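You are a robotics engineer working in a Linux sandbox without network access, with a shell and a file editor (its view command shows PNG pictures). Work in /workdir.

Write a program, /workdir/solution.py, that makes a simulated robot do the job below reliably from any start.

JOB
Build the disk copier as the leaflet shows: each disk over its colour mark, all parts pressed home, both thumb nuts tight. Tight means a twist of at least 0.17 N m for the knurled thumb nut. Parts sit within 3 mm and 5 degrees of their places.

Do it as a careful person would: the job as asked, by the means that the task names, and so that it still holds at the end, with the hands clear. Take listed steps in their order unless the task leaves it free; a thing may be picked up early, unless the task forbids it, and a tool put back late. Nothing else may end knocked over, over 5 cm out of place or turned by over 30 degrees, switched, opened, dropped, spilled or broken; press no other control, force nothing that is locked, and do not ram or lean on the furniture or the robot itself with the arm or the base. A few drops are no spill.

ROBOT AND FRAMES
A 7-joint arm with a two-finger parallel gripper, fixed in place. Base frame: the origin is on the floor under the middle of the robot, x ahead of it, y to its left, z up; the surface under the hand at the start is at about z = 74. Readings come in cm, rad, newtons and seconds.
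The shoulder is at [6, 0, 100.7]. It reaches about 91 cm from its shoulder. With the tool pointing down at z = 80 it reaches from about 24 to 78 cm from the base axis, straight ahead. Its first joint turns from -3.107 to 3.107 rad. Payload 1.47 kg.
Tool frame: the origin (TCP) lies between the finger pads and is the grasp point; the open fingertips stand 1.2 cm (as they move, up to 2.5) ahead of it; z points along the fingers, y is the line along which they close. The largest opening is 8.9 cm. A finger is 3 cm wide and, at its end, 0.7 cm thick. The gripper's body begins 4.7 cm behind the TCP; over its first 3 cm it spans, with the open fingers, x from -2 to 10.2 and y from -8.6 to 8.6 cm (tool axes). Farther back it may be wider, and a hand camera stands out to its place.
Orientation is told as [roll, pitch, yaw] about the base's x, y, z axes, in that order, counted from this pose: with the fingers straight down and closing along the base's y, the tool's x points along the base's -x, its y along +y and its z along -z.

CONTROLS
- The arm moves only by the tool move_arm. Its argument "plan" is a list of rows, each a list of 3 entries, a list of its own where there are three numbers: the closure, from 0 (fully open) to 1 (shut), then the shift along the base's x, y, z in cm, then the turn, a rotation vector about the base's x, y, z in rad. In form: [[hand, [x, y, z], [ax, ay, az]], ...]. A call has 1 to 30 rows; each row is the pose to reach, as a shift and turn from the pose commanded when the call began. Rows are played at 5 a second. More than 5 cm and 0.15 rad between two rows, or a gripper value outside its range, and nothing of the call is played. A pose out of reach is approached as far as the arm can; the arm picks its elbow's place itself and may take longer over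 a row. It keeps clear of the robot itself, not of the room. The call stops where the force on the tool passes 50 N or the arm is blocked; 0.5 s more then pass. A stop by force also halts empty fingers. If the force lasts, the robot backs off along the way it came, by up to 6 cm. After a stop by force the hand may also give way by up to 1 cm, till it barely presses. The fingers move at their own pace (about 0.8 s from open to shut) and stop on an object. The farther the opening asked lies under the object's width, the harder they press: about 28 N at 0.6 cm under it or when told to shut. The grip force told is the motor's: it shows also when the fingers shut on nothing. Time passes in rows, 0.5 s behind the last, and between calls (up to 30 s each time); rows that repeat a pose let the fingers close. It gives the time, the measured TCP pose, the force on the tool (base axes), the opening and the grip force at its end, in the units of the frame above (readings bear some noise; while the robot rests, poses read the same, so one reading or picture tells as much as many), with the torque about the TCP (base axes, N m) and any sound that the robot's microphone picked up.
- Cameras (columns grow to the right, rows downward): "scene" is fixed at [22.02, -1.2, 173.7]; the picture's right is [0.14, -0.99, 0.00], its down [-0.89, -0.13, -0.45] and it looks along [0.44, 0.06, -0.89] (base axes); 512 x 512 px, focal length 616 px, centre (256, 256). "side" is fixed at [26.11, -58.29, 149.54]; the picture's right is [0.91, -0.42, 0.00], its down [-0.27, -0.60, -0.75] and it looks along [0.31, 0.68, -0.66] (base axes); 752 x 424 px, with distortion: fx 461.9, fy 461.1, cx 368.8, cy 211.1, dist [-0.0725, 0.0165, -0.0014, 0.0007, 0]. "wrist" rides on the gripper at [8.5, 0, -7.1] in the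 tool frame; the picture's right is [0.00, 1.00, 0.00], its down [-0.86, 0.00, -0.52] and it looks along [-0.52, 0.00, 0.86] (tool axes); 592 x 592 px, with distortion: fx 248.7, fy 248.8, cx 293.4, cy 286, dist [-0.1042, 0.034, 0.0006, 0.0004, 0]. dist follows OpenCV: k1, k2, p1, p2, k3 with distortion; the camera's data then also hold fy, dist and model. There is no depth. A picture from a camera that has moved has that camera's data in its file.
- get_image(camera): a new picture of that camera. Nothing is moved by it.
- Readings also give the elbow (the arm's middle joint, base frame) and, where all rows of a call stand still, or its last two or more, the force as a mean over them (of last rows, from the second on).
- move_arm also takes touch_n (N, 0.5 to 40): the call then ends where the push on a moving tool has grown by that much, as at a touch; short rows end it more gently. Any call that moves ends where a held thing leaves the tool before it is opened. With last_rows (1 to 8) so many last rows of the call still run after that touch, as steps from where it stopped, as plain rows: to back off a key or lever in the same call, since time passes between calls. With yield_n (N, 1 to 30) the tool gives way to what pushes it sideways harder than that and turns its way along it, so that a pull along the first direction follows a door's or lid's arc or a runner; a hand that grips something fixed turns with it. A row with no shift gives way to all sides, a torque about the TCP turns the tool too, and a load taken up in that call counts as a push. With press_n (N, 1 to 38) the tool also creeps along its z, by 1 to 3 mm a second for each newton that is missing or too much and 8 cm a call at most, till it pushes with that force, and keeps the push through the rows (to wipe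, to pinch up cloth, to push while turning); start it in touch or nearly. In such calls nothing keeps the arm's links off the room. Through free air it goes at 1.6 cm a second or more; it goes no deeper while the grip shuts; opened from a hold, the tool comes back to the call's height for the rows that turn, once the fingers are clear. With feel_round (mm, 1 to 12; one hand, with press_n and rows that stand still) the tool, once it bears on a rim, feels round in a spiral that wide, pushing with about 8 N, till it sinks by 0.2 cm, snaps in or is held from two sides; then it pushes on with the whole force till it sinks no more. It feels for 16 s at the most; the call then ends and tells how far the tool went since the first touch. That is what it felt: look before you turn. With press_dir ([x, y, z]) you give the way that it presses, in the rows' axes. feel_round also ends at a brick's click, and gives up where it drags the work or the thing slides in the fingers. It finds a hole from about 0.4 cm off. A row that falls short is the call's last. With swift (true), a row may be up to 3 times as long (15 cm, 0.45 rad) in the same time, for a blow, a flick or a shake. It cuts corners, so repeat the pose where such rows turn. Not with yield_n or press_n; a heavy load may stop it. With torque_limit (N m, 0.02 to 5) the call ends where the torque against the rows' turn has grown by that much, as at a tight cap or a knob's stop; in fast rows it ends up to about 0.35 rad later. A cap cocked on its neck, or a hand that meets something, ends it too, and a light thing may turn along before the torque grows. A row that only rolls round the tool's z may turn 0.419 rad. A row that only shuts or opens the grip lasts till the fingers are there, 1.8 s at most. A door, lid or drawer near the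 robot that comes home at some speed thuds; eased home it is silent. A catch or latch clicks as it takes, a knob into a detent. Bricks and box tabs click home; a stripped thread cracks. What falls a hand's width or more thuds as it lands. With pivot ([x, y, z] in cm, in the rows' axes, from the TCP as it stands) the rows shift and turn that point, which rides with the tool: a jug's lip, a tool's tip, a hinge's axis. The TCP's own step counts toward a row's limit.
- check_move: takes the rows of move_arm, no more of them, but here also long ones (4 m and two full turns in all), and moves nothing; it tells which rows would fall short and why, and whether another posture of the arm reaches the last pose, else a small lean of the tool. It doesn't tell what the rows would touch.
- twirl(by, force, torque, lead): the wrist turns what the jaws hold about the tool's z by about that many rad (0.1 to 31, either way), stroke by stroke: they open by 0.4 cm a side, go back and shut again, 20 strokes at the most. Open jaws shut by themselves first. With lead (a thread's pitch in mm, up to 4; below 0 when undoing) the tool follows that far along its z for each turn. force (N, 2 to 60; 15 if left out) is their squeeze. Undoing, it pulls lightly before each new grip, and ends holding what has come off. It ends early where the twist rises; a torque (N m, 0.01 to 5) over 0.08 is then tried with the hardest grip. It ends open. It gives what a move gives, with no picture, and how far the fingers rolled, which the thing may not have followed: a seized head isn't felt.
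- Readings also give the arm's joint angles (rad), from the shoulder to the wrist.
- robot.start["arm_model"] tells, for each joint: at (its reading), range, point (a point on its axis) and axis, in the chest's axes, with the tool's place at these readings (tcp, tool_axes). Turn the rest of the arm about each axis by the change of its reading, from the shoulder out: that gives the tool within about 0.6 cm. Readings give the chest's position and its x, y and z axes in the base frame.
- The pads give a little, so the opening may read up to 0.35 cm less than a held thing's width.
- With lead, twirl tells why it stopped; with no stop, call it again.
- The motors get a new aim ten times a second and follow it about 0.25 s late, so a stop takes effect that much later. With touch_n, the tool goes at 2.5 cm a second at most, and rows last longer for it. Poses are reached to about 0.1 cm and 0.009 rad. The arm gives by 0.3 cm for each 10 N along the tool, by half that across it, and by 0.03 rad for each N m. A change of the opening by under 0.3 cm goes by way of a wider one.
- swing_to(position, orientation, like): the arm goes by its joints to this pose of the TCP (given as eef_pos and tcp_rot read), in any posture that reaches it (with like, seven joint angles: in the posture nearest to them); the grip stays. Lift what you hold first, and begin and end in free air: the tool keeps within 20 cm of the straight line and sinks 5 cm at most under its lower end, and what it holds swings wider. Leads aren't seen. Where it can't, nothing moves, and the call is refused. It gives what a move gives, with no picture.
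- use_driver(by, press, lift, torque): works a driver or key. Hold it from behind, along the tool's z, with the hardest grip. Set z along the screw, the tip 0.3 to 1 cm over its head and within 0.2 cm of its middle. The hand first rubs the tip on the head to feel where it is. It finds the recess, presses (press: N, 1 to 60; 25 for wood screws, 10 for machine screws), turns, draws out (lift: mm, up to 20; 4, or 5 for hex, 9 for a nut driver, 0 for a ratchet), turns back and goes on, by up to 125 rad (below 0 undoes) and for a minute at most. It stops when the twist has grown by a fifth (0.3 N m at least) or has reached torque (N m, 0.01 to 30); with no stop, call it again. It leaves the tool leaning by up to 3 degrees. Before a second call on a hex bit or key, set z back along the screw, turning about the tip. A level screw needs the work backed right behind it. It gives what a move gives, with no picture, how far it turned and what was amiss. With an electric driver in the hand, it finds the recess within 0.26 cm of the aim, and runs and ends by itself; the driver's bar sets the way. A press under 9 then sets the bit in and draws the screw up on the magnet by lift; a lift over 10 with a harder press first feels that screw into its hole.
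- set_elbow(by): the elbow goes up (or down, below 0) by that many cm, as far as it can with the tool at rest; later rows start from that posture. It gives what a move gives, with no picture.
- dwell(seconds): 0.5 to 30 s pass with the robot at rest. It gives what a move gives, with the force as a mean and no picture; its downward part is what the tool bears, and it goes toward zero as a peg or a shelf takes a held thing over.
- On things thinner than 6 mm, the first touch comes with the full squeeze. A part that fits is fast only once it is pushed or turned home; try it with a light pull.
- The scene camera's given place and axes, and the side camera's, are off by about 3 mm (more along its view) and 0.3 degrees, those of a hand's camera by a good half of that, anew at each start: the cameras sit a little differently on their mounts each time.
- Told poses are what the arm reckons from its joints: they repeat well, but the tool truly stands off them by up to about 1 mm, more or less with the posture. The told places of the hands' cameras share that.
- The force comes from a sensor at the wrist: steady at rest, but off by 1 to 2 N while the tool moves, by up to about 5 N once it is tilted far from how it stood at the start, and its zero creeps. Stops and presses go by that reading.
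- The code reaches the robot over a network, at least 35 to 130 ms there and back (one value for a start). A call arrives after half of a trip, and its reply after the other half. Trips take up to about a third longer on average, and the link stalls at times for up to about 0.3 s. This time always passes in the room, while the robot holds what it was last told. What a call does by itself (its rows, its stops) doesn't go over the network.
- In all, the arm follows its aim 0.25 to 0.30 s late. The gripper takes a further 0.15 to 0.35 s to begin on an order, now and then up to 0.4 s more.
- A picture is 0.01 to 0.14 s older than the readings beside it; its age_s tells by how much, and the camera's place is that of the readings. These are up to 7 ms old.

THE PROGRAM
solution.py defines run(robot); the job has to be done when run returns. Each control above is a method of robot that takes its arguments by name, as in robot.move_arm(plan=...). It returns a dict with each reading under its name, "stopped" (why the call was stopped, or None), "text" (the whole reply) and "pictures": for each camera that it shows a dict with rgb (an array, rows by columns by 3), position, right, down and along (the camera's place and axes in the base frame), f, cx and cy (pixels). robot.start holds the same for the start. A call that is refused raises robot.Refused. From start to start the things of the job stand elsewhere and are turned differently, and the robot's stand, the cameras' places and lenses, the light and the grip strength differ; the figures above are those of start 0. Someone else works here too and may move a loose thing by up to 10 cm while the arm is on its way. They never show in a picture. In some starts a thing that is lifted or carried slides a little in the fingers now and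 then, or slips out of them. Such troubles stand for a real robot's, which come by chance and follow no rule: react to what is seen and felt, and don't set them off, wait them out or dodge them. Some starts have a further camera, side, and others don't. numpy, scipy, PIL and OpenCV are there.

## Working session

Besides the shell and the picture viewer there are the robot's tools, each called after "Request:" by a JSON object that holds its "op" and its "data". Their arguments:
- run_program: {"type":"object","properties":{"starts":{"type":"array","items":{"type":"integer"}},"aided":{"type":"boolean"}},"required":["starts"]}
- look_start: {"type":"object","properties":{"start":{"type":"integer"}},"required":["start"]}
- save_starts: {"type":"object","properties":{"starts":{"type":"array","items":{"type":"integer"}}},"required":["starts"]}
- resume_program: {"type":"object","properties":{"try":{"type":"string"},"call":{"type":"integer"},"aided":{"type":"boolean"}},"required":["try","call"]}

Start 0 reads:
time_s: 0.0
eef_pos: [39.53, 27.32, 108.22]
tcp_rot: [0.0, 0.0, 0.0]
contact_force: [0.0, 0.0, 0.0]
ft_torque: [0.0, 0.0, 0.0]
opening: 8.88
grasp_force: 0.0
joint angles: [0.688, -0.157, -0.005, 1.881, 0.0, 1.417, -2.457]
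elbow: [6.5, 0.38, 130.5]
chest position: [0.0, 0.02, 100.72]
chest axes: [[1.0, 0.0004, 0.0], [-0.0004, 1.0, 0.0], [0.0, 0.0, 1.0]]
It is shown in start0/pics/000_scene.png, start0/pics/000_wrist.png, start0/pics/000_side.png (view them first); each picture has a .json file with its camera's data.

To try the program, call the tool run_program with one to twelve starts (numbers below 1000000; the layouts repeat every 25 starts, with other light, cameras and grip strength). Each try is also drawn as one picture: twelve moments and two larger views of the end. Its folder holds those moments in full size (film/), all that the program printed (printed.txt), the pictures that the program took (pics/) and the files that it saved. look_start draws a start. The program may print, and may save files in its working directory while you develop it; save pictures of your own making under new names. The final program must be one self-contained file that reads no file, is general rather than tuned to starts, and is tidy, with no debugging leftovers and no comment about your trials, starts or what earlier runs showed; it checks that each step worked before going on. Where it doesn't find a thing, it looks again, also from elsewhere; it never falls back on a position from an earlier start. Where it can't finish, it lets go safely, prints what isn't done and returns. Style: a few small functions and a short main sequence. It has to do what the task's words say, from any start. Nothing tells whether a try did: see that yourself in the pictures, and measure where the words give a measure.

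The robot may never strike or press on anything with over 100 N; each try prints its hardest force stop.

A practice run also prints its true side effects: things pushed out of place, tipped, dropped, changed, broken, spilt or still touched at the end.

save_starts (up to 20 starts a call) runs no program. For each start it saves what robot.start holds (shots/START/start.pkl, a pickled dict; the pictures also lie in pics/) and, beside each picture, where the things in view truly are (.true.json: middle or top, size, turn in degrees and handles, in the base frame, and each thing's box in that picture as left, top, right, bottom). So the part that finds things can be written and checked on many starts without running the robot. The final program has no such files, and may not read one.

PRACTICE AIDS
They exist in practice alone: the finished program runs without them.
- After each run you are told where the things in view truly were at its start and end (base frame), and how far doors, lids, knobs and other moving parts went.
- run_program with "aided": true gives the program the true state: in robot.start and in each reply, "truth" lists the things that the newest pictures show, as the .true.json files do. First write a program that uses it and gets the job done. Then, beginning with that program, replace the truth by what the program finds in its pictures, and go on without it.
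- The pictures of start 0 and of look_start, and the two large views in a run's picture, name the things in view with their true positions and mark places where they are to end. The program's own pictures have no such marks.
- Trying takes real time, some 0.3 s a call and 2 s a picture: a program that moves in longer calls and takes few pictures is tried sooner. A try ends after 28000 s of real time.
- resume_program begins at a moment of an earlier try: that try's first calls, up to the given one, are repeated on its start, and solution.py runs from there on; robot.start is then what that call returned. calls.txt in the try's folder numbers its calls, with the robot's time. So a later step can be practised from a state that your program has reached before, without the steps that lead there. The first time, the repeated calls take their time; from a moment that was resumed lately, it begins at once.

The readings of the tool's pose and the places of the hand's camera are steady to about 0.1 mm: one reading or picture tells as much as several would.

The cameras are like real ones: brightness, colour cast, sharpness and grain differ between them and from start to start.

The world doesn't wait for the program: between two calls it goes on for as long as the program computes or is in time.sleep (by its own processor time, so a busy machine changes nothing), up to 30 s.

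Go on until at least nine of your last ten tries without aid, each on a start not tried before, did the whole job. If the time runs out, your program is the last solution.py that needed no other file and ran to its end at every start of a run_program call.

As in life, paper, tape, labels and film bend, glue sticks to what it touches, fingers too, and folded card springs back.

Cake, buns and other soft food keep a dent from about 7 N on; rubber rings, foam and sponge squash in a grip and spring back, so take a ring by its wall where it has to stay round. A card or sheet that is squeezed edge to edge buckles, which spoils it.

```bash
cd /workdir; ls -laR . | head -50; cat start0/pics/*.json; nproc; free -g; python3 -c "import cv2, scipy, numpy; print(cv2.__version__, scipy.__version__, numpy.__version__)"
```

```text
.:
total 16
drwxr-xr-x  4 agent agent 4096 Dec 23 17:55 .
drwxr-xr-x 22 root  root  4096 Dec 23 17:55 ..
drwxr-xr-x  2 agent agent 4096 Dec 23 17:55 pics
drwxr-xr-x  3 agent agent 4096 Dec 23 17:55 start0

./pics:
total 8
drwxr-xr-x 2 agent agent 4096 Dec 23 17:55 .
drwxr-xr-x 4 agent agent 4096 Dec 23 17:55 ..

./start0:
total 12
drwxr-xr-x 3 agent agent 4096 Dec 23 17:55 .
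drwxr-xr-x 4 agent agent 4096 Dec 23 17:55 ..
drwxr-xr-x 2 agent agent 4096 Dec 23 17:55 pics

./start0/pics:
total 1312
drwxr-xr-x 2 agent agent   4096 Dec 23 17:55 .
drwxr-xr-x 3 agent agent   4096 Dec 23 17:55 ..
-rw-r--r-- 1 agent agent    194 Jan  1  1970 000_scene.json
-rw-r--r-- 1 agent agent 370764 Jan  1  1970 000_scene.png
-rw-r--r-- 1 agent agent    276 Jan  1  1970 000_side.json
-rw-r--r-- 1 agent agent 480785 Jan  1  1970 000_side.png
-rw-r--r-- 1 agent agent    266 Jan  1  1970 000_wrist.json
-rw-r--r-- 1 agent agent 463347 Jan  1  1970 000_wrist.png
{"position": [22.02, -1.2, 173.7], "right": [0.1404, -0.9901, 0.0], "down": [-0.8859, -0.1256, -0.4465], "along": [0.4421, 0.0627, -0.8948], "f": 615.9, "cx": 256.0, "cy": 256.0, "age_s": 0.098}{"position": [26.11, -58.29, 149.54], "right": [0.9097, -0.4153, 0.0], "down": [-0.2741, -0.6003, -0.7514], "along": [0.3121, 0.6835, -0.6599], "f": 461.9, "cx": 368.8, "cy": 211.1, "fy": 461.1, "dist": [-0.0725, 0.0165, -0.0014, 0.0007, 0], "model": "radial", "age_s": 0.118}{"position": [30.99, 27.31, 115.24], "right": [-0.0013, 1.0, -0.0003], "down": [0.856, 0.0013, 0.517], "along": [0.517, 0.0004, -0.856], "f": 248.7, "cx": 293.4, "cy": 286.0, "fy": 248.8, "dist": [-0.1042, 0.034, 0.0006, 0.0004, 0], "model": "radial", "age_s": 0.09}2
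               total        used        free      shared  buff/cache   available
Mem:               3           0           3           0           0           3
Swap:              0           0           0
4.12.0 1.16.1 2.3.5
```

View /workdir/start0/pics/000_scene.png

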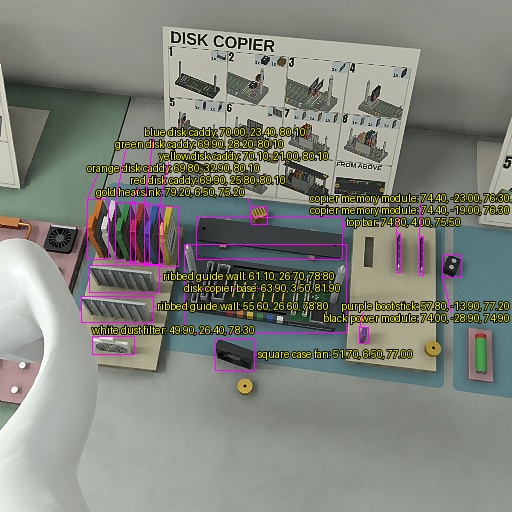

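View /workdir/start0/pics/000_wrist.png

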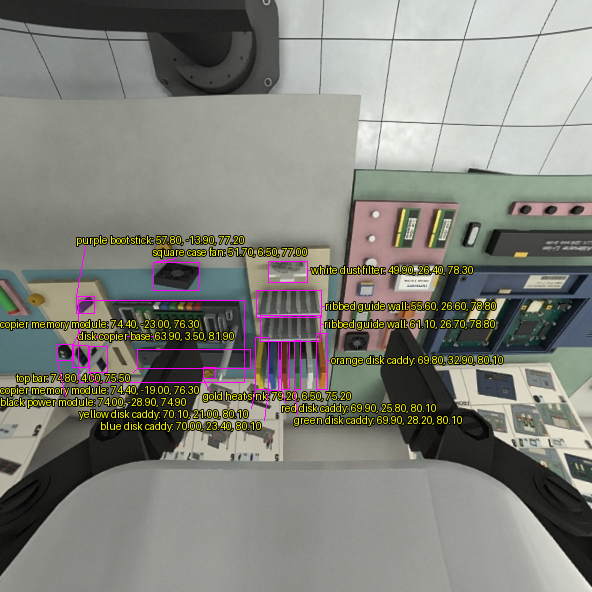

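View /workdir/start0/pics/000_side.png

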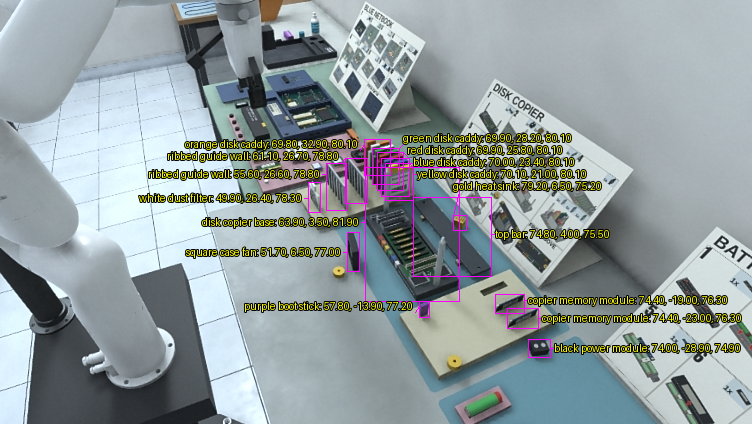

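Request:
{"op": "save_starts", "data": {"starts": [0,1,2,3,4,5,6,7,8,9,10,11,12,13,14,15,16,17,18,19]}}

```text
shots/0: start.pkl, pics/000_scene.true.json, pics/000_wrist.true.json, pics/000_side.true.json
shots/1: start.pkl, pics/000_scene.true.json, pics/000_wrist.true.json, pics/000_side.true.json
shots/2: start.pkl, pics/000_scene.true.json, pics/000_wrist.true.json, pics/000_side.true.json
shots/3: start.pkl, pics/000_scene.true.json, pics/000_wrist.true.json, pics/000_side.true.json
shots/4: start.pkl, pics/000_scene.true.json, pics/000_wrist.true.json, pics/000_side.true.json
shots/5: start.pkl, pics/000_scene.true.json, pics/000_wrist.true.json, pics/000_side.true.json
shots/6: start.pkl, pics/000_scene.true.json, pics/000_wrist.true.json, pics/000_side.true.json
shots/7: start.pkl, pics/000_scene.true.json, pics/000_wrist.true.json, pics/000_side.true.json
shots/8: start.pkl, pics/000_scene.true.json, pics/000_wrist.true.json, pics/000_side.true.json
shots/9: start.pkl, pics/000_scene.true.json, pics/000_wrist.true.json, pics/000_side.true.json
shots/10: start.pkl, pics/000_scene.true.json, pics/000_wrist.true.json, pics/000_side.true.json
shots/11: start.pkl, pics/000_scene.true.json, pics/000_wrist.true.json, pics/000_side.true.json
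shots/12: start.pkl, pics/000_scene.true.json, pics/000_wrist.true.json, pics/000_side.true.json
shots/13: start.pkl, pics/000_scene.true.json, pics/000_wrist.true.json, pics/000_side.true.json
shots/14: start.pkl, pics/000_scene.true.json, pics/000_wrist.true.json, pics/000_side.true.json
shots/15: start.pkl, pics/000_scene.true.json, pics/000_wrist.true.json, pics/000_side.true.json
shots/16: start.pkl, pics/000_scene.true.json, pics/000_wrist.true.json, pics/000_side.true.json
shots/17: start.pkl, pics/000_scene.true.json, pics/000_wrist.true.json, pics/000_side.true.json
shots/18: start.pkl, pics/000_scene.true.json, pics/000_wrist.true.json, pics/000_side.true.json
shots/19: start.pkl, pics/000_scene.true.json, pics/000_wrist.true.json, pics/000_side.true.json
```

```bash
cd /workdir; ls shots/0 shots/0/pics; python3 -c "
import pickle,json
s=pickle.load(open('shots/0/start.pkl','rb'))
for k,v in s.items():
    if k=='pictures':
        for c,p in v.items(): print(c,{kk:(vv if kk!='rgb' else vv.shape) for kk,vv in p.items()})
    else: print(k,v)
"; cat shots/0/pics/000_scene.true.json
```

```text
shots/0:
pics
start.pkl

shots/0/pics:
000_scene.json
000_scene.png
000_scene.true.json
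000_side.json
000_side.png
000_side.true.json
000_wrist.json
000_wrist.png
000_wrist.true.json
stopped None
text time_s: 0.0
eef_pos: [39.53, 27.32, 108.22]
tcp_rot: [0.0, 0.0, 0.0]
contact_force: [0.0, 0.0, 0.0]
ft_torque: [0.0, 0.0, 0.0]
opening: 8.88
grasp_force: 0.0
joint angles: [0.688, -0.157, -0.005, 1.881, 0.0, 1.417, -2.457]
elbow: [6.5, 0.38, 130.5]
chest position: [0.0, 0.02, 100.72]
chest axes: [[1.0, 0.0004, 0.0], [-0.0004, 1.0, 0.0], [0.0, 0.0, 1.0]]
time_s 0.0
eef_pos [39.53, 27.32, 108.22]
tcp_rot [0.0, 0.0, 0.0]
contact_force [0.0, 0.0, 0.0]
ft_torque [0.0, 0.0, 0.0]
opening 8.88
grasp_force 0.0
joint angles [0.688, -0.157, -0.005, 1.881, 0.0, 1.417, -2.457]
elbow [6.5, 0.38, 130.5]
chest position [0.0, 0.02, 100.72]
chest axes [[1.0, 0.0004, 0.0], [-0.0004, 1.0, 0.0], [0.0, 0.0, 1.0]]
scene {'position': array([ 22.02,  -1.2 , 173.7 ]), 'right': array([ 0.1404, -0.9901,  0.    ]), 'down': array([-0.8859, -0.1256, -0.4465]), 'along': array([ 0.4421,  0.0627, -0.8948]), 'f': 615.9, 'cx': 256.0, 'cy': 256.0, 'age_s': 0.098, 'rgb': (512, 512, 3)}
wrist {'position': array([ 30.99,  27.31, 115.24]), 'right': array([-1.3e-03,  1.0e+00, -3.0e-04]), 'down': array([0.856 , 0.0013, 0.517 ]), 'along': array([ 5.17e-01,  4.00e-04, -8.56e-01]), 'f': 248.7, 'cx': 293.4, 'cy': 286.0, 'fy': 248.8, 'dist': array([-0.1042,  0.034 ,  0.0006,  0.0004,  0.    ]), 'model': 'radial', 'age_s': 0.09, 'rgb': (592, 592, 3)}
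side {'position': array([ 26.11, -58.29, 149.54]), 'right': array([ 0.9097, -0.4153,  0.    ]), 'down': array([-0.2741, -0.6003, -0.7514]), 'along': array([ 0.3121,  0.6835, -0.6599]), 'f': 461.9, 'cx': 368.8, 'cy': 211.1, 'fy': 461.1, 'dist': array([-0.0725,  0.0165, -0.0014,  0.0007,  0.    ]), 'model': 'radial', 'age_s': 0.118, 'rgb': (424, 752, 3)}
arm_model {'at': [0.68853, -0.15743, -0.00489, 1.88146, -0.00087, 1.41738, -2.45812], 'range': [[-3.05433, 3.05433], [-2.02458, 2.05949], [-3.05433, 3.05433], [-0.05236, 3.15905], [-3.05433, 3.05433], [-1.65806, 3.10669], [-3.05433, 3.05433]], 'point': [[6.0, 0.0, 0.0], [6.0, 0.0, 0.0], [2.45, -2.92, 28.94], [6.47, 0.36, 29.76], [33.63, 22.48, 32.19], [33.63, 22.48, 32.19], [39.53, 27.28, 22.5]], 'axis': [[0.0, 0.0, 1.0], [-0.6354, 0.7722, 0.0], [-0.1211, -0.0996, 0.9876], [-0.6316, 0.7753, 0.0008], [0.7661, 0.6243, -0.1526], [-0.6317, 0.7752, -0.0001], [0.0003, 0.0001, -1.0]], 'slides': [False, False, False, False, False, False, False], 'tcp': [39.53, 27.29, 7.52], 'tool_axes': [[-1.0, -0.0002, -0.0003], [-0.0002, 1.0, 0.0001], [0.0003, 0.0001, -1.0]]}
{"time_s": 0.0, "things": [{"name": "disk copier base", "centre": [63.9, 3.5, 81.9], "size": [26.0, 10.0, 15.9], "yaw": -91.0, "tilt": 0, "foot_top_z": [74.0, 89.9], "box": [184, 244, 346, 332]}, {"name": "ribbed guide wall", "centre": [61.1, 26.7, 78.8], "size": [10.4, 0.8, 8.8], "yaw": -88.0, "tilt": 1, "foot_top_z": [74.4, 83.2], "box": [89, 265, 159, 292]}, {"name": "ribbed guide wall", "centre": [55.6, 26.6, 78.8], "size": [10.4, 0.8, 8.8], "yaw": -88.0, "tilt": 1, "foot_top_z": [74.4, 83.2], "box": [81, 296, 153, 322]}, {"name": "square case fan", "centre": [51.7, 6.5, 77.0], "size": [1.5, 6.0, 6.0], "yaw": 169.0, "tilt": 0, "foot_top_z": [74.0, 80.0], "box": [215, 339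, 254, 370]}, {"name": "white dust filter", "centre": [49.9, 26.4, 78.3], "size": [0.5, 6.2, 7.8], "yaw": 2.0, "tilt": 0, "foot_top_z": [74.4, 82.2], "box": [92, 336, 134, 354]}, {"name": "top bar", "centre": [74.8, 4.0, 75.5], "size": [26.2, 4.8, 0.6], "yaw": -90.0, "tilt": 0, "foot_top_z": [75.2, 75.8], "box": [196, 217, 342, 259]}, {"name": "copier memory module", "centre": [74.4, -19.0, 76.3], "size": [0.3, 6.8, 3.0], "yaw": -89.0, "tilt": 1, "foot_top_z": [74.8, 77.8], "box": [396, 233, 400, 272]}, {"name": "copier memory module", "centre": [74.4, -23.0, 76.3], "size": [0.3, 6.8, 3.0], "yaw": -89.0, "tilt": 1, "foot_top_z": [74.8, 77.8], "box": [419, 236, 423, 275]}, {"name": "gold heat sink", "centre": [79.2, 6.5, 75.2], "size": [2.4, 2.4, 2.0], "yaw": -58.0, "tilt": 90, "foot_top_z": [74.0, 76.4], "box": [251, 206, 267, 224]}, {"name": "black power module", "centre": [74.0, -28.9, 74.9], "size": [2.2, 3.0, 1.8], "yaw": 73.0, "tilt": 0, "foot_top_z": [74.0, 75.8], "box": [442, 255, 461, 277]}, {"name": "purple boot stick", "centre": [57.8, -13.9, 77.2], "size": [0.8, 1.7, 4.5], "yaw": -89.0, "tilt": 0, "foot_top_z": [75.0, 79.5], "box": [359, 327, 368, 343]}, {"name": "red disk caddy", "centre": [69.9, 25.8, 80.1], "size": [1.0, 7.0, 11.5], "yaw": -88.0, "tilt": 0, "foot_top_z": [74.4, 85.9], "box": [130, 203, 149, 263]}, {"name": "orange disk caddy", "centre": [69.8, 32.9, 80.1], "size": [1.0, 7.0, 11.5], "yaw": -88.0, "tilt": 0, "foot_top_z": [74.4, 85.9], "box": [87, 199, 108, 259]}, {"name": "yellow disk caddy", "centre": [70.1, 21.0, 80.1], "size": [1.0, 7.0, 11.5], "yaw": -88.0, "tilt": 0, "foot_top_z": [74.4, 85.9], "box": [159, 206, 178, 266]}, {"name": "green disk caddy", "centre": [69.9, 28.2, 80.1], "size": [1.0, 7.0, 11.5], "yaw": -88.0, "tilt": 0, "foot_top_z":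 [74.4, 85.9], "box": [115, 202, 135, 261]}, {"name": "blue disk caddy", "centre": [70.0, 23.4, 80.1], "size": [1.0, 7.0, 11.5], "yaw": -88.0, "tilt": 0, "foot_top_z": [74.4, 85.9], "box": [144, 205, 163, 264]}]}
```

View /workdir/shots/0/pics/000_scene.png

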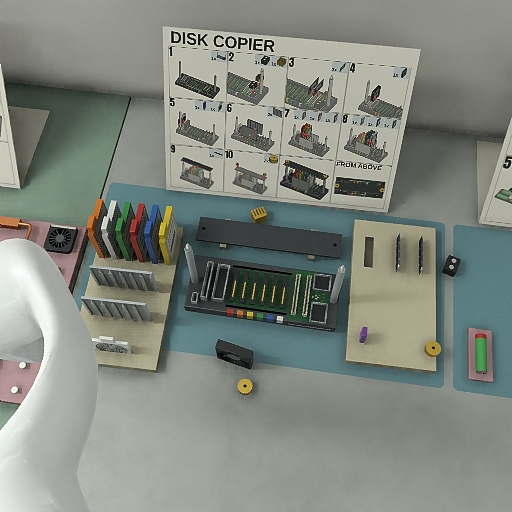

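```bash
cd /workdir; mkdir -p v; python3 -c "
import cv2, numpy as np
im=cv2.imread('shots/0/pics/000_scene.png')
cv2.imwrite('v/a.png',cv2.resize(im[20:220,155:425],None,fx=5,fy=5,interpolation=cv2.INTER_CUBIC))
cv2.imwrite('v/b.png',cv2.resize(im[190:410,70:480],None,fx=3.5,fy=3.5,interpolation=cv2.INTER_CUBIC))
ims=[cv2.imread(f'shots/{i}/pics/000_scene.png') for i in range(1,10)]
cv2.imwrite('v/c.png',np.vstack([np.hstack(ims[i*3:i*3+3]) for i in range(3)]))
"
```

```text
(no output)
```

View /workdir/v/a.png

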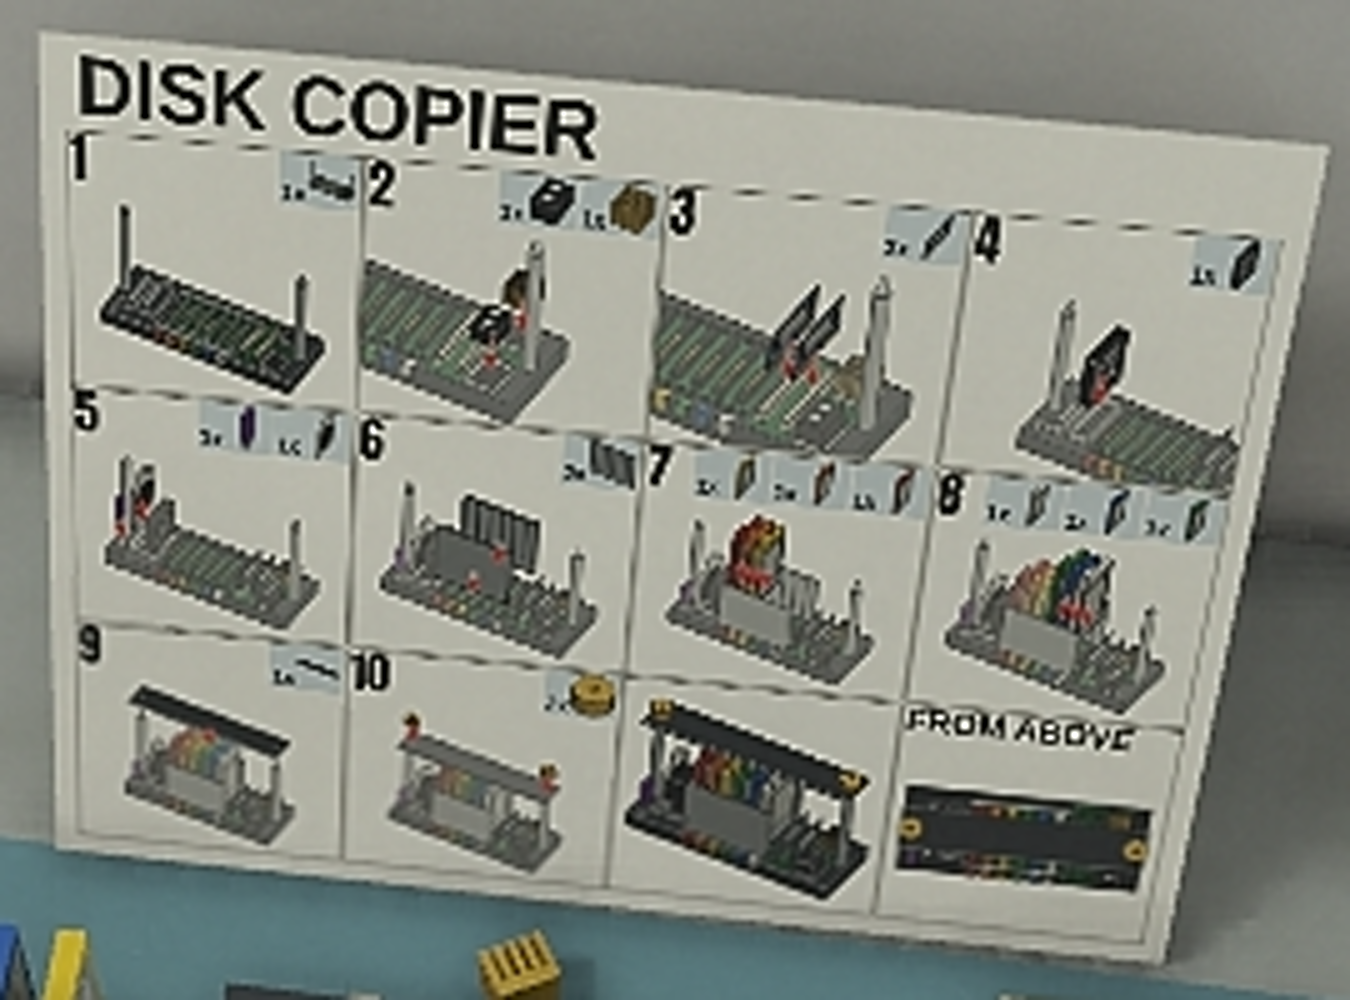

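View /workdir/v/b.png

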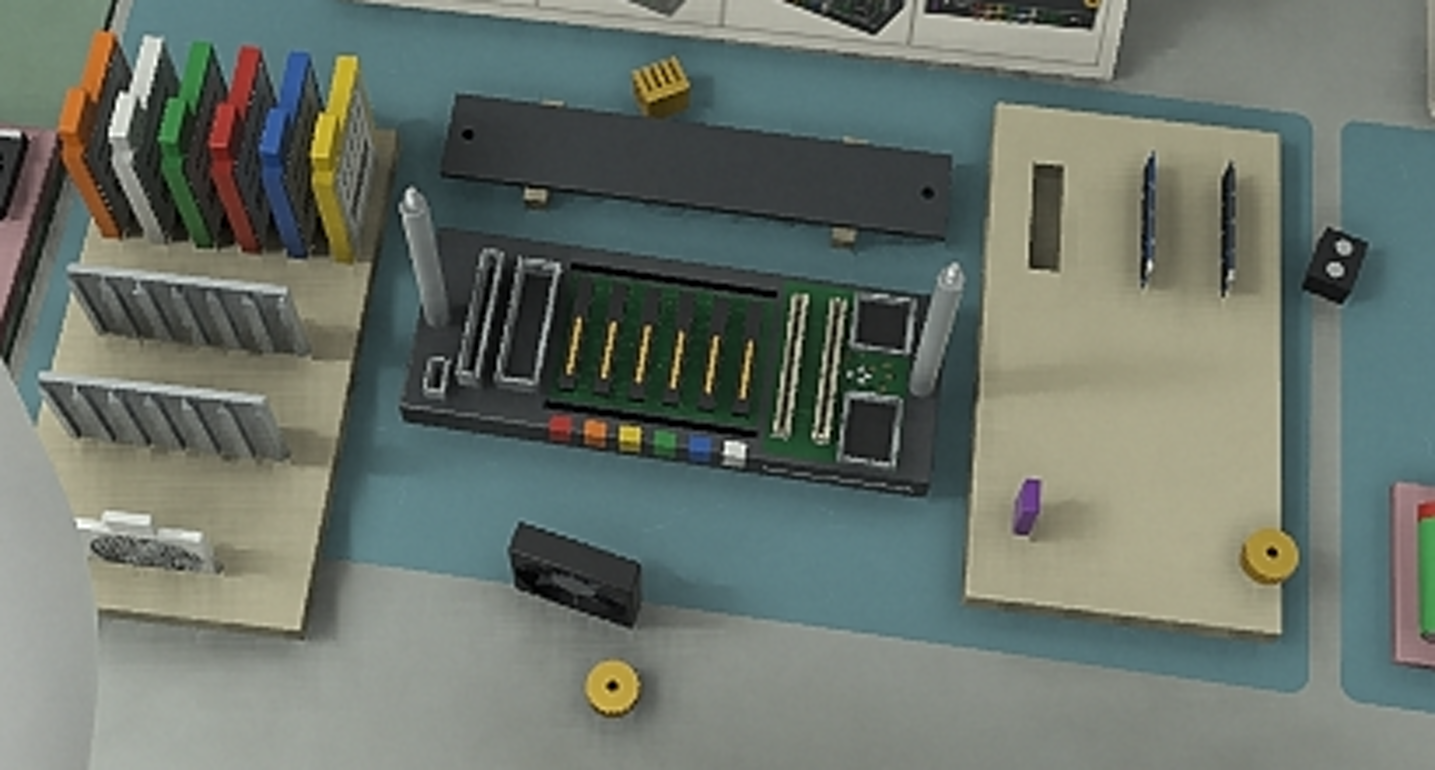

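View /workdir/v/c.png

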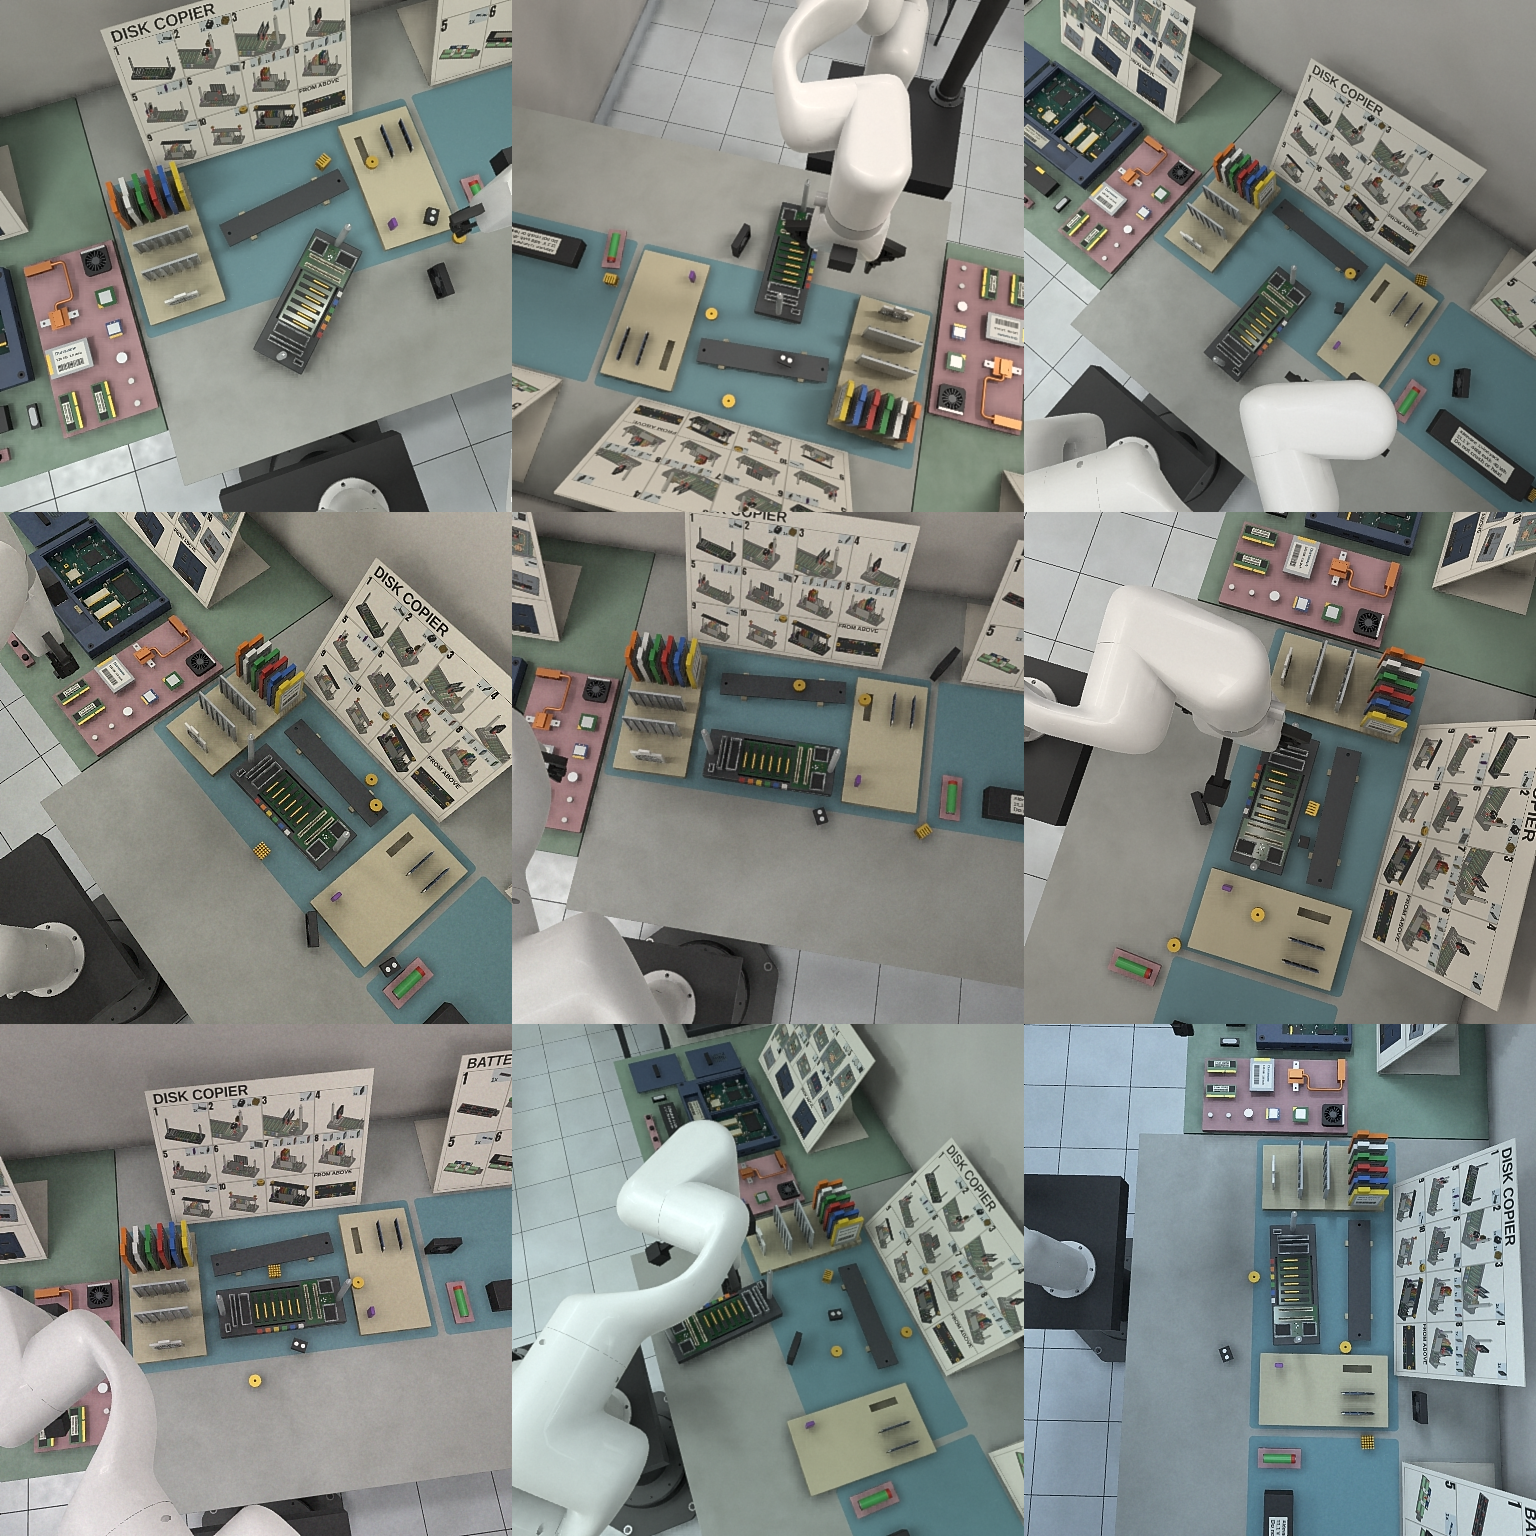

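```bash
cd /workdir; cat > tr.py <<'E'
import json,glob,sys,pickle
def truth(i):
    d={}
    for c in ('scene','wrist','side'):
        try: t=json.load(open(f'shots/{i}/pics/000_{c}.true.json'))
        except: continue
        for th in t['things']:
            d[(th['name'],tuple(th['centre']))]=th
    return list(d.values())
if __name__=='__main__':
    names={}
    for i in range(25):
        for th in truth(i):
            names.setdefault(th['name'],[]).append((i,th))
    for n,l in names.items():
        print(n, l[0][1]['size'], set(k for _,t in l for k in t))
        if len(sys.argv)>1 and any(a in n for a in sys.argv[1:]):
            for i,t in l: print('  ',i,t['centre'],t['size'],t['yaw'],t['tilt'],t['foot_top_z'])
E
python3 tr.py base sink power fan nut bar
```

```text
disk copier base [26.0, 10.0, 15.9] {'tilt', 'size', 'yaw', 'box', 'name', 'foot_top_z', 'centre'}
   0 [63.9, 3.5, 81.9] [26.0, 10.0, 15.9] -91.0 0 [74.0, 89.9]
   1 [44.3, -4.9, 81.9] [26.0, 10.0, 15.9] -46.0 0 [74.0, 89.9]
   2 [43.4, -10.6, 81.9] [26.0, 10.0, 15.9] -180.0 0 [74.0, 89.9]
   3 [46.6, -2.4, 81.9] [26.0, 10.0, 15.9] -2.0 0 [74.0, 89.9]
   4 [58.4, -5.9, 81.9] [26.0, 10.0, 15.9] -87.0 0 [74.0, 89.9]
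   5 [54.4, -12.1, 81.9] [26.0, 10.0, 15.9] -90.0 0 [74.0, 89.9]
   6 [3.0, -51.5, 81.9] [26.0, 10.0, 15.9] -180.0 0 [74.0, 89.9]
   7 [56.8, -6.0, 81.9] [26.0, 10.0, 15.9] -90.0 0 [74.0, 89.9]
   8 [36.5, 11.8, 81.9] [26.0, 10.0, 15.9] -173.0 0 [74.0, 89.9]
   9 [55.8, -2.4, 81.9] [26.0, 10.0, 15.9] -87.0 0 [74.0, 89.9]
   10 [43.7, 5.8, 81.9] [26.0, 10.0, 15.9] 4.0 0 [74.0, 89.9]
   11 [44.9, 6.2, 81.9] [26.0, 10.0, 15.9] 177.0 0 [74.0, 89.9]
   12 [42.8, 3.7, 81.9] [26.0, 10.0, 15.9] -100.0 0 [74.0, 89.9]
   13 [52.9, -10.3, 81.9] [26.0, 10.0, 15.9] 131.0 0 [74.0, 89.9]
   14 [47.0, 2.9, 81.9] [26.0, 10.0, 15.9] 161.0 0 [74.0, 89.9]
   15 [7.7, -42.4, 81.9] [26.0, 10.0, 15.9] 92.0 0 [74.0, 89.9]
   16 [50.8, 8.7, 81.9] [26.0, 10.0, 15.9] -9.0 0 [74.0, 89.9]
   17 [48.7, -0.8, 81.9] [26.0, 10.0, 15.9] 69.0 0 [74.0, 89.9]
   18 [38.6, -5.1, 81.9] [26.0, 10.0, 15.9] -7.0 0 [74.0, 89.9]
   19 [47.7, 2.4, 81.9] [26.0, 10.0, 15.9] 23.0 0 [74.0, 89.9]
ribbed guide wall [10.4, 0.8, 8.8] {'tilt', 'size', 'yaw', 'box', 'name', 'foot_top_z', 'centre'}
square case fan [1.5, 6.0, 6.0] {'tilt', 'size', 'yaw', 'box', 'name', 'foot_top_z', 'centre'}
   0 [51.7, 6.5, 77.0] [1.5, 6.0, 6.0] 169.0 0 [74.0, 80.0]
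   1 [39.9, -29.3, 77.0] [1.5, 6.0, 6.0] 88.0 0 [74.0, 80.0]
   2 [42.2, -22.0, 77.0] [1.5, 6.0, 6.0] 77.0 0 [74.0, 80.0]
   3 [63.0, -45.2, 77.0] [1.5, 6.0, 6.0] -64.0 0 [74.0, 80.0]
   4 [45.7, -26.1, 77.0] [1.5, 6.0, 6.0] -37.0 0 [74.0, 80.0]
   5 [80.9, -44.6, 77.0] [1.5, 6.0, 6.0] -124.0 0 [74.0, 80.0]
   6 [-2.4, -38.9, 77.0] [1.5, 6.0, 6.0] -54.0 0 [74.0, 80.0]
   7 [65.3, -42.1, 77.0] [1.5, 6.0, 6.0] -4.0 0 [74.0, 80.0]
   8 [49.3, -0.6, 77.0] [1.5, 6.0, 6.0] -40.0 0 [74.0, 80.0]
   9 [82.0, -27.6, 77.0] [1.5, 6.0, 6.0] 2.0 0 [74.0, 80.0]
   10 [44.7, -7.8, 77.0] [1.5, 6.0, 6.0] -78.0 0 [74.0, 80.0]
   11 [43.5, -10.9, 77.0] [1.5, 6.0, 6.0] 24.0 0 [74.0, 80.0]
   12 [70.5, -31.8, 77.0] [1.5, 6.0, 6.0] -94.0 0 [74.0, 80.0]
   13 [78.9, -38.1, 77.0] [1.5, 6.0, 6.0] -17.0 0 [74.0, 80.0]
   14 [43.1, -24.3, 77.0] [1.5, 6.0, 6.0] -160.0 0 [74.0, 80.0]
   15 [-31.6, -58.6, 77.0] [1.5, 6.0, 6.0] -92.0 0 [74.0, 80.0]
   16 [79.7, -26.7, 77.0] [1.5, 6.0, 6.0] -147.0 0 [74.0, 80.0]
   17 [64.0, -21.8, 77.4] [1.5, 6.0, 6.0] -94.0 0 [74.4, 80.4]
   18 [59.2, 2.2, 77.0] [1.5, 6.0, 6.0] -93.0 0 [74.0, 80.0]
   19 [61.1, -11.8, 77.0] [1.5, 6.0, 6.0] -101.0 0 [74.0, 80.0]
white dust filter [0.5, 6.2, 7.8] {'tilt', 'size', 'yaw', 'box', 'name', 'foot_top_z', 'centre'}
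top bar [26.2, 4.8, 0.6] {'tilt', 'size', 'yaw', 'box', 'name', 'foot_top_z', 'centre'}
   0 [74.8, 4.0, 75.5] [26.2, 4.8, 0.6] -90.0 0 [75.2, 75.8]
   1 [63.0, -6.5, 75.5] [26.2, 4.8, 0.6] -82.0 0 [75.2, 75.8]
   2 [65.5, -11.3, 75.5] [26.2, 4.8, 0.6] -85.0 0 [75.2, 75.8]
   3 [71.2, -1.4, 75.5] [26.2, 4.8, 0.6] -94.0 0 [75.2, 75.8]
   4 [69.8, -6.0, 75.5] [26.2, 4.8, 0.6] -90.0 0 [75.2, 75.8]
   5 [70.8, -12.1, 75.5] [26.2, 4.8, 0.6] -85.0 0 [75.2, 75.8]
   6 [3.3, -62.9, 75.5] [26.2, 4.8, 0.6] -177.0 0 [75.2, 75.8]
   7 [68.6, -5.9, 75.5] [26.2, 4.8, 0.6] -85.0 0 [75.2, 75.8]
   8 [68.4, 2.2, 75.5] [26.2, 4.8, 0.6] -94.0 0 [75.2, 75.8]
   9 [69.8, -1.0, 75.5] [26.2, 4.8, 0.6] -90.0 0 [75.2, 75.8]
   10 [65.4, -1.0, 75.5] [26.2, 4.8, 0.6] -85.0 0 [75.2, 75.8]
   11 [65.2, -0.8, 75.5] [26.2, 4.8, 0.6] -101.0 0 [75.2, 75.8]
   12 [67.5, 4.0, 75.5] [26.2, 4.8, 0.6] -80.0 0 [75.2, 75.8]
   13 [69.8, -11.0, 75.5] [26.2, 4.8, 0.6] -90.0 0 [75.2, 75.8]
   14 [71.6, -1.6, 75.5] [26.2, 4.8, 0.6] -90.0 0 [75.2, 75.8]
   15 [3.5, -61.9, 75.5] [26.2, 4.8, 0.6] -174.0 0 [75.2, 75.8]
   16 [75.0, 9.5, 75.5] [26.2, 4.8, 0.6] -91.0 0 [75.2, 75.8]
   17 [70.3, -0.6, 75.5] [26.2, 4.8, 0.6] -89.0 0 [75.2, 75.8]
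   18 [69.0, -0.3, 75.5] [26.2, 4.8, 0.6] -88.0 0 [75.2, 75.8]
   19 [73.2, -1.7, 75.5] [26.2, 4.8, 0.6] -91.0 0 [75.2, 75.8]
copier memory module [0.3, 6.8, 3.0] {'tilt', 'size', 'yaw', 'box', 'name', 'foot_top_z', 'centre'}
gold heat sink [2.4, 2.4, 2.0] {'tilt', 'size', 'yaw', 'box', 'name', 'foot_top_z', 'centre'}
   0 [79.2, 6.5, 75.2] [2.4, 2.4, 2.0] -58.0 90 [74.0, 76.4]
   1 [69.6, -16.8, 75.2] [2.4, 2.4, 2.0] -60.0 90 [74.0, 76.4]
   2 [57.0, -46.7, 75.2] [2.4, 2.4, 2.0] -7.0 90 [74.0, 76.4]
   3 [77.6, -26.1, 75.0] [2.4, 2.4, 2.0] 21.0 0 [74.0, 76.0]
   4 [48.0, -9.2, 75.0] [2.4, 2.4, 2.0] -178.0 0 [74.0, 76.0]
   5 [45.6, -43.7, 75.2] [2.4, 2.4, 2.0] 42.0 90 [74.0, 76.4]
   6 [3.5, -58.6, 75.2] [2.4, 2.4, 2.0] 85.0 90 [74.0, 76.4]
   7 [64.7, -5.8, 75.0] [2.4, 2.4, 2.0] -92.0 0 [74.0, 76.0]
   8 [63.8, 14.1, 75.2] [2.4, 2.4, 2.0] -45.0 90 [74.0, 76.4]
   9 [71.5, -35.1, 75.0] [2.4, 2.4, 2.0] -87.0 0 [74.0, 76.0]
   10 [46.7, -35.6, 75.0] [2.4, 2.4, 2.0] 63.0 0 [74.0, 76.0]
   11 [60.1, -32.1, 76.8] [2.4, 2.4, 2.0] -61.0 0 [75.8, 77.8]
   12 [63.2, -33.2, 75.0] [2.4, 2.4, 2.0] -93.0 0 [74.0, 76.0]
   13 [74.6, -1.4, 75.0] [2.4, 2.4, 2.0] -80.0 0 [74.0, 76.0]
   14 [41.3, -14.9, 75.0] [2.4, 2.4, 2.0] -96.0 0 [74.0, 76.0]
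   15 [14.3, -60.9, 76.8] [2.4, 2.4, 2.0] 136.0 0 [75.8, 77.8]
   16 [83.5, -15.2, 75.0] [2.4, 2.4, 2.0] 140.0 0 [74.0, 76.0]
   17 [66.2, -37.2, 75.0] [2.4, 2.4, 2.0] -66.0 0 [74.0, 76.0]
   18 [61.4, 8.8, 75.0] [2.4, 2.4, 2.0] -70.0 0 [74.0, 76.0]
   19 [47.4, -16.6, 75.0] [2.4, 2.4, 2.0] -46.0 0 [74.0, 76.0]
black power module [2.2, 3.0, 1.8] {'tilt', 'size', 'yaw', 'box', 'name', 'foot_top_z', 'centre'}
   0 [74.0, -28.9, 74.9] [2.2, 3.0, 1.8] 73.0 0 [74.0, 75.8]
   1 [52.1, -32.6, 76.7] [2.2, 3.0, 1.8] -123.0 0 [75.8, 77.6]
   2 [64.5, -6.7, 76.7] [2.2, 3.0, 1.8] 171.0 0 [75.8, 77.6]
   3 [60.4, -14.9, 75.5] [2.2, 3.0, 1.8] 26.0 90 [74.0, 77.0]
   4 [52.6, -39.8, 74.9] [2.2, 3.0, 1.8] 82.0 0 [74.0, 75.8]
   5 [45.3, -23.6, 74.9] [2.2, 3.0, 1.8] -63.0 0 [74.0, 75.8]
   6 [-2.9, -58.8, 75.5] [2.2, 3.0, 1.8] -178.0 90 [74.0, 77.0]
   7 [48.4, -8.7, 74.9] [2.2, 3.0, 1.8] -26.0 0 [74.0, 75.8]
   8 [61.6, 4.4, 74.9] [2.2, 3.0, 1.8] 80.0 0 [74.0, 75.8]
   9 [41.5, -17.6, 74.9] [2.2, 3.0, 1.8] -158.0 0 [74.0, 75.8]
   10 [70.7, -5.2, 75.1] [2.2, 3.0, 1.8] 7.0 90 [74.0, 76.2]
   11 [75.7, -34.2, 75.6] [2.2, 3.0, 1.8] 25.0 44 [73.9, 77.3]
   12 [56.3, 0.9, 74.9] [2.2, 3.0, 1.8] 54.0 0 [74.0, 75.8]
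   13 [61.2, -31.4, 76.7] [2.2, 3.0, 1.8] -177.0 0 [75.8, 77.6]
   14 [46.6, -34.3, 74.9] [2.2, 3.0, 1.8] 14.0 0 [74.0, 75.8]
   15 [-10.2, -50.0, 75.5] [2.2, 3.0, 1.8] -57.0 90 [74.0, 77.0]
   16 [75.8, 5.8, 76.7] [2.2, 3.0, 1.8] -158.0 0 [75.8, 77.6]
   17 [75.2, -37.1, 74.9] [2.2, 3.0, 1.8] -30.0 0 [74.0, 75.8]
   18 [68.2, -12.6, 76.7] [2.2, 3.0, 1.8] 164.0 0 [75.8, 77.6]
   19 [63.5, -24.9, 76.7] [2.2, 3.0, 1.8] 79.0 0 [75.8, 77.6]
purple boot stick [0.8, 1.7, 4.5] {'tilt', 'size', 'yaw', 'box', 'name', 'foot_top_z', 'centre'}
red disk caddy [1.0, 7.0, 11.5] {'tilt', 'size', 'yaw', 'box', 'name', 'foot_top_z', 'centre'}
orange disk caddy [1.0, 7.0, 11.5] {'tilt', 'size', 'yaw', 'box', 'name', 'foot_top_z', 'centre'}
yellow disk caddy [1.0, 7.0, 11.5] {'tilt', 'size', 'yaw', 'box', 'name', 'foot_top_z', 'centre'}
green disk caddy [1.0, 7.0, 11.5] {'tilt', 'size', 'yaw', 'box', 'name', 'foot_top_z', 'centre'}
blue disk caddy [1.0, 7.0, 11.5] {'tilt', 'size', 'yaw', 'box', 'name', 'foot_top_z', 'centre'}
```

Request:
{"op": "save_starts", "data": {"starts": [20,21,22,23,24]}}

```text
shots/20: start.pkl, pics/000_scene.true.json, pics/000_wrist.true.json, pics/000_side.true.json
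shots/21: start.pkl, pics/000_scene.true.json, pics/000_wrist.true.json, pics/000_side.true.json
shots/22: start.pkl, pics/000_scene.true.json, pics/000_wrist.true.json, pics/000_side.true.json
shots/23: start.pkl, pics/000_scene.true.json, pics/000_wrist.true.json, pics/000_side.true.json
shots/24: start.pkl, pics/000_scene.true.json, pics/000_wrist.true.json, pics/000_side.true.json
```

Request:
{"op": "look_start", "data": {"start": 2}}

```text
time_s: 0.0
eef_pos: [51.42, -2.82, 104.43]
tcp_rot: [-0.002, 0.0, 0.0]
contact_force: [0.0, 0.0, 0.0]
ft_torque: [0.0, 0.0, 0.0]
opening: 8.88
grasp_force: 0.1
joint angles: [1.548, -0.585, -1.276, 1.878, -0.562, 1.473, -2.752]
elbow: [10.7, -15.02, 126.01]
chest position: [0.0, 0.01, 100.7]
chest axes: [[1.0, 0.0004, 0.0], [-0.0004, 1.0, 0.0], [0.0, 0.0, 1.0]]
pictures: runs/003_start2/pics/000_scene.png, runs/003_start2/pics/000_wrist.png, runs/003_start2/pics/000_side.png
```

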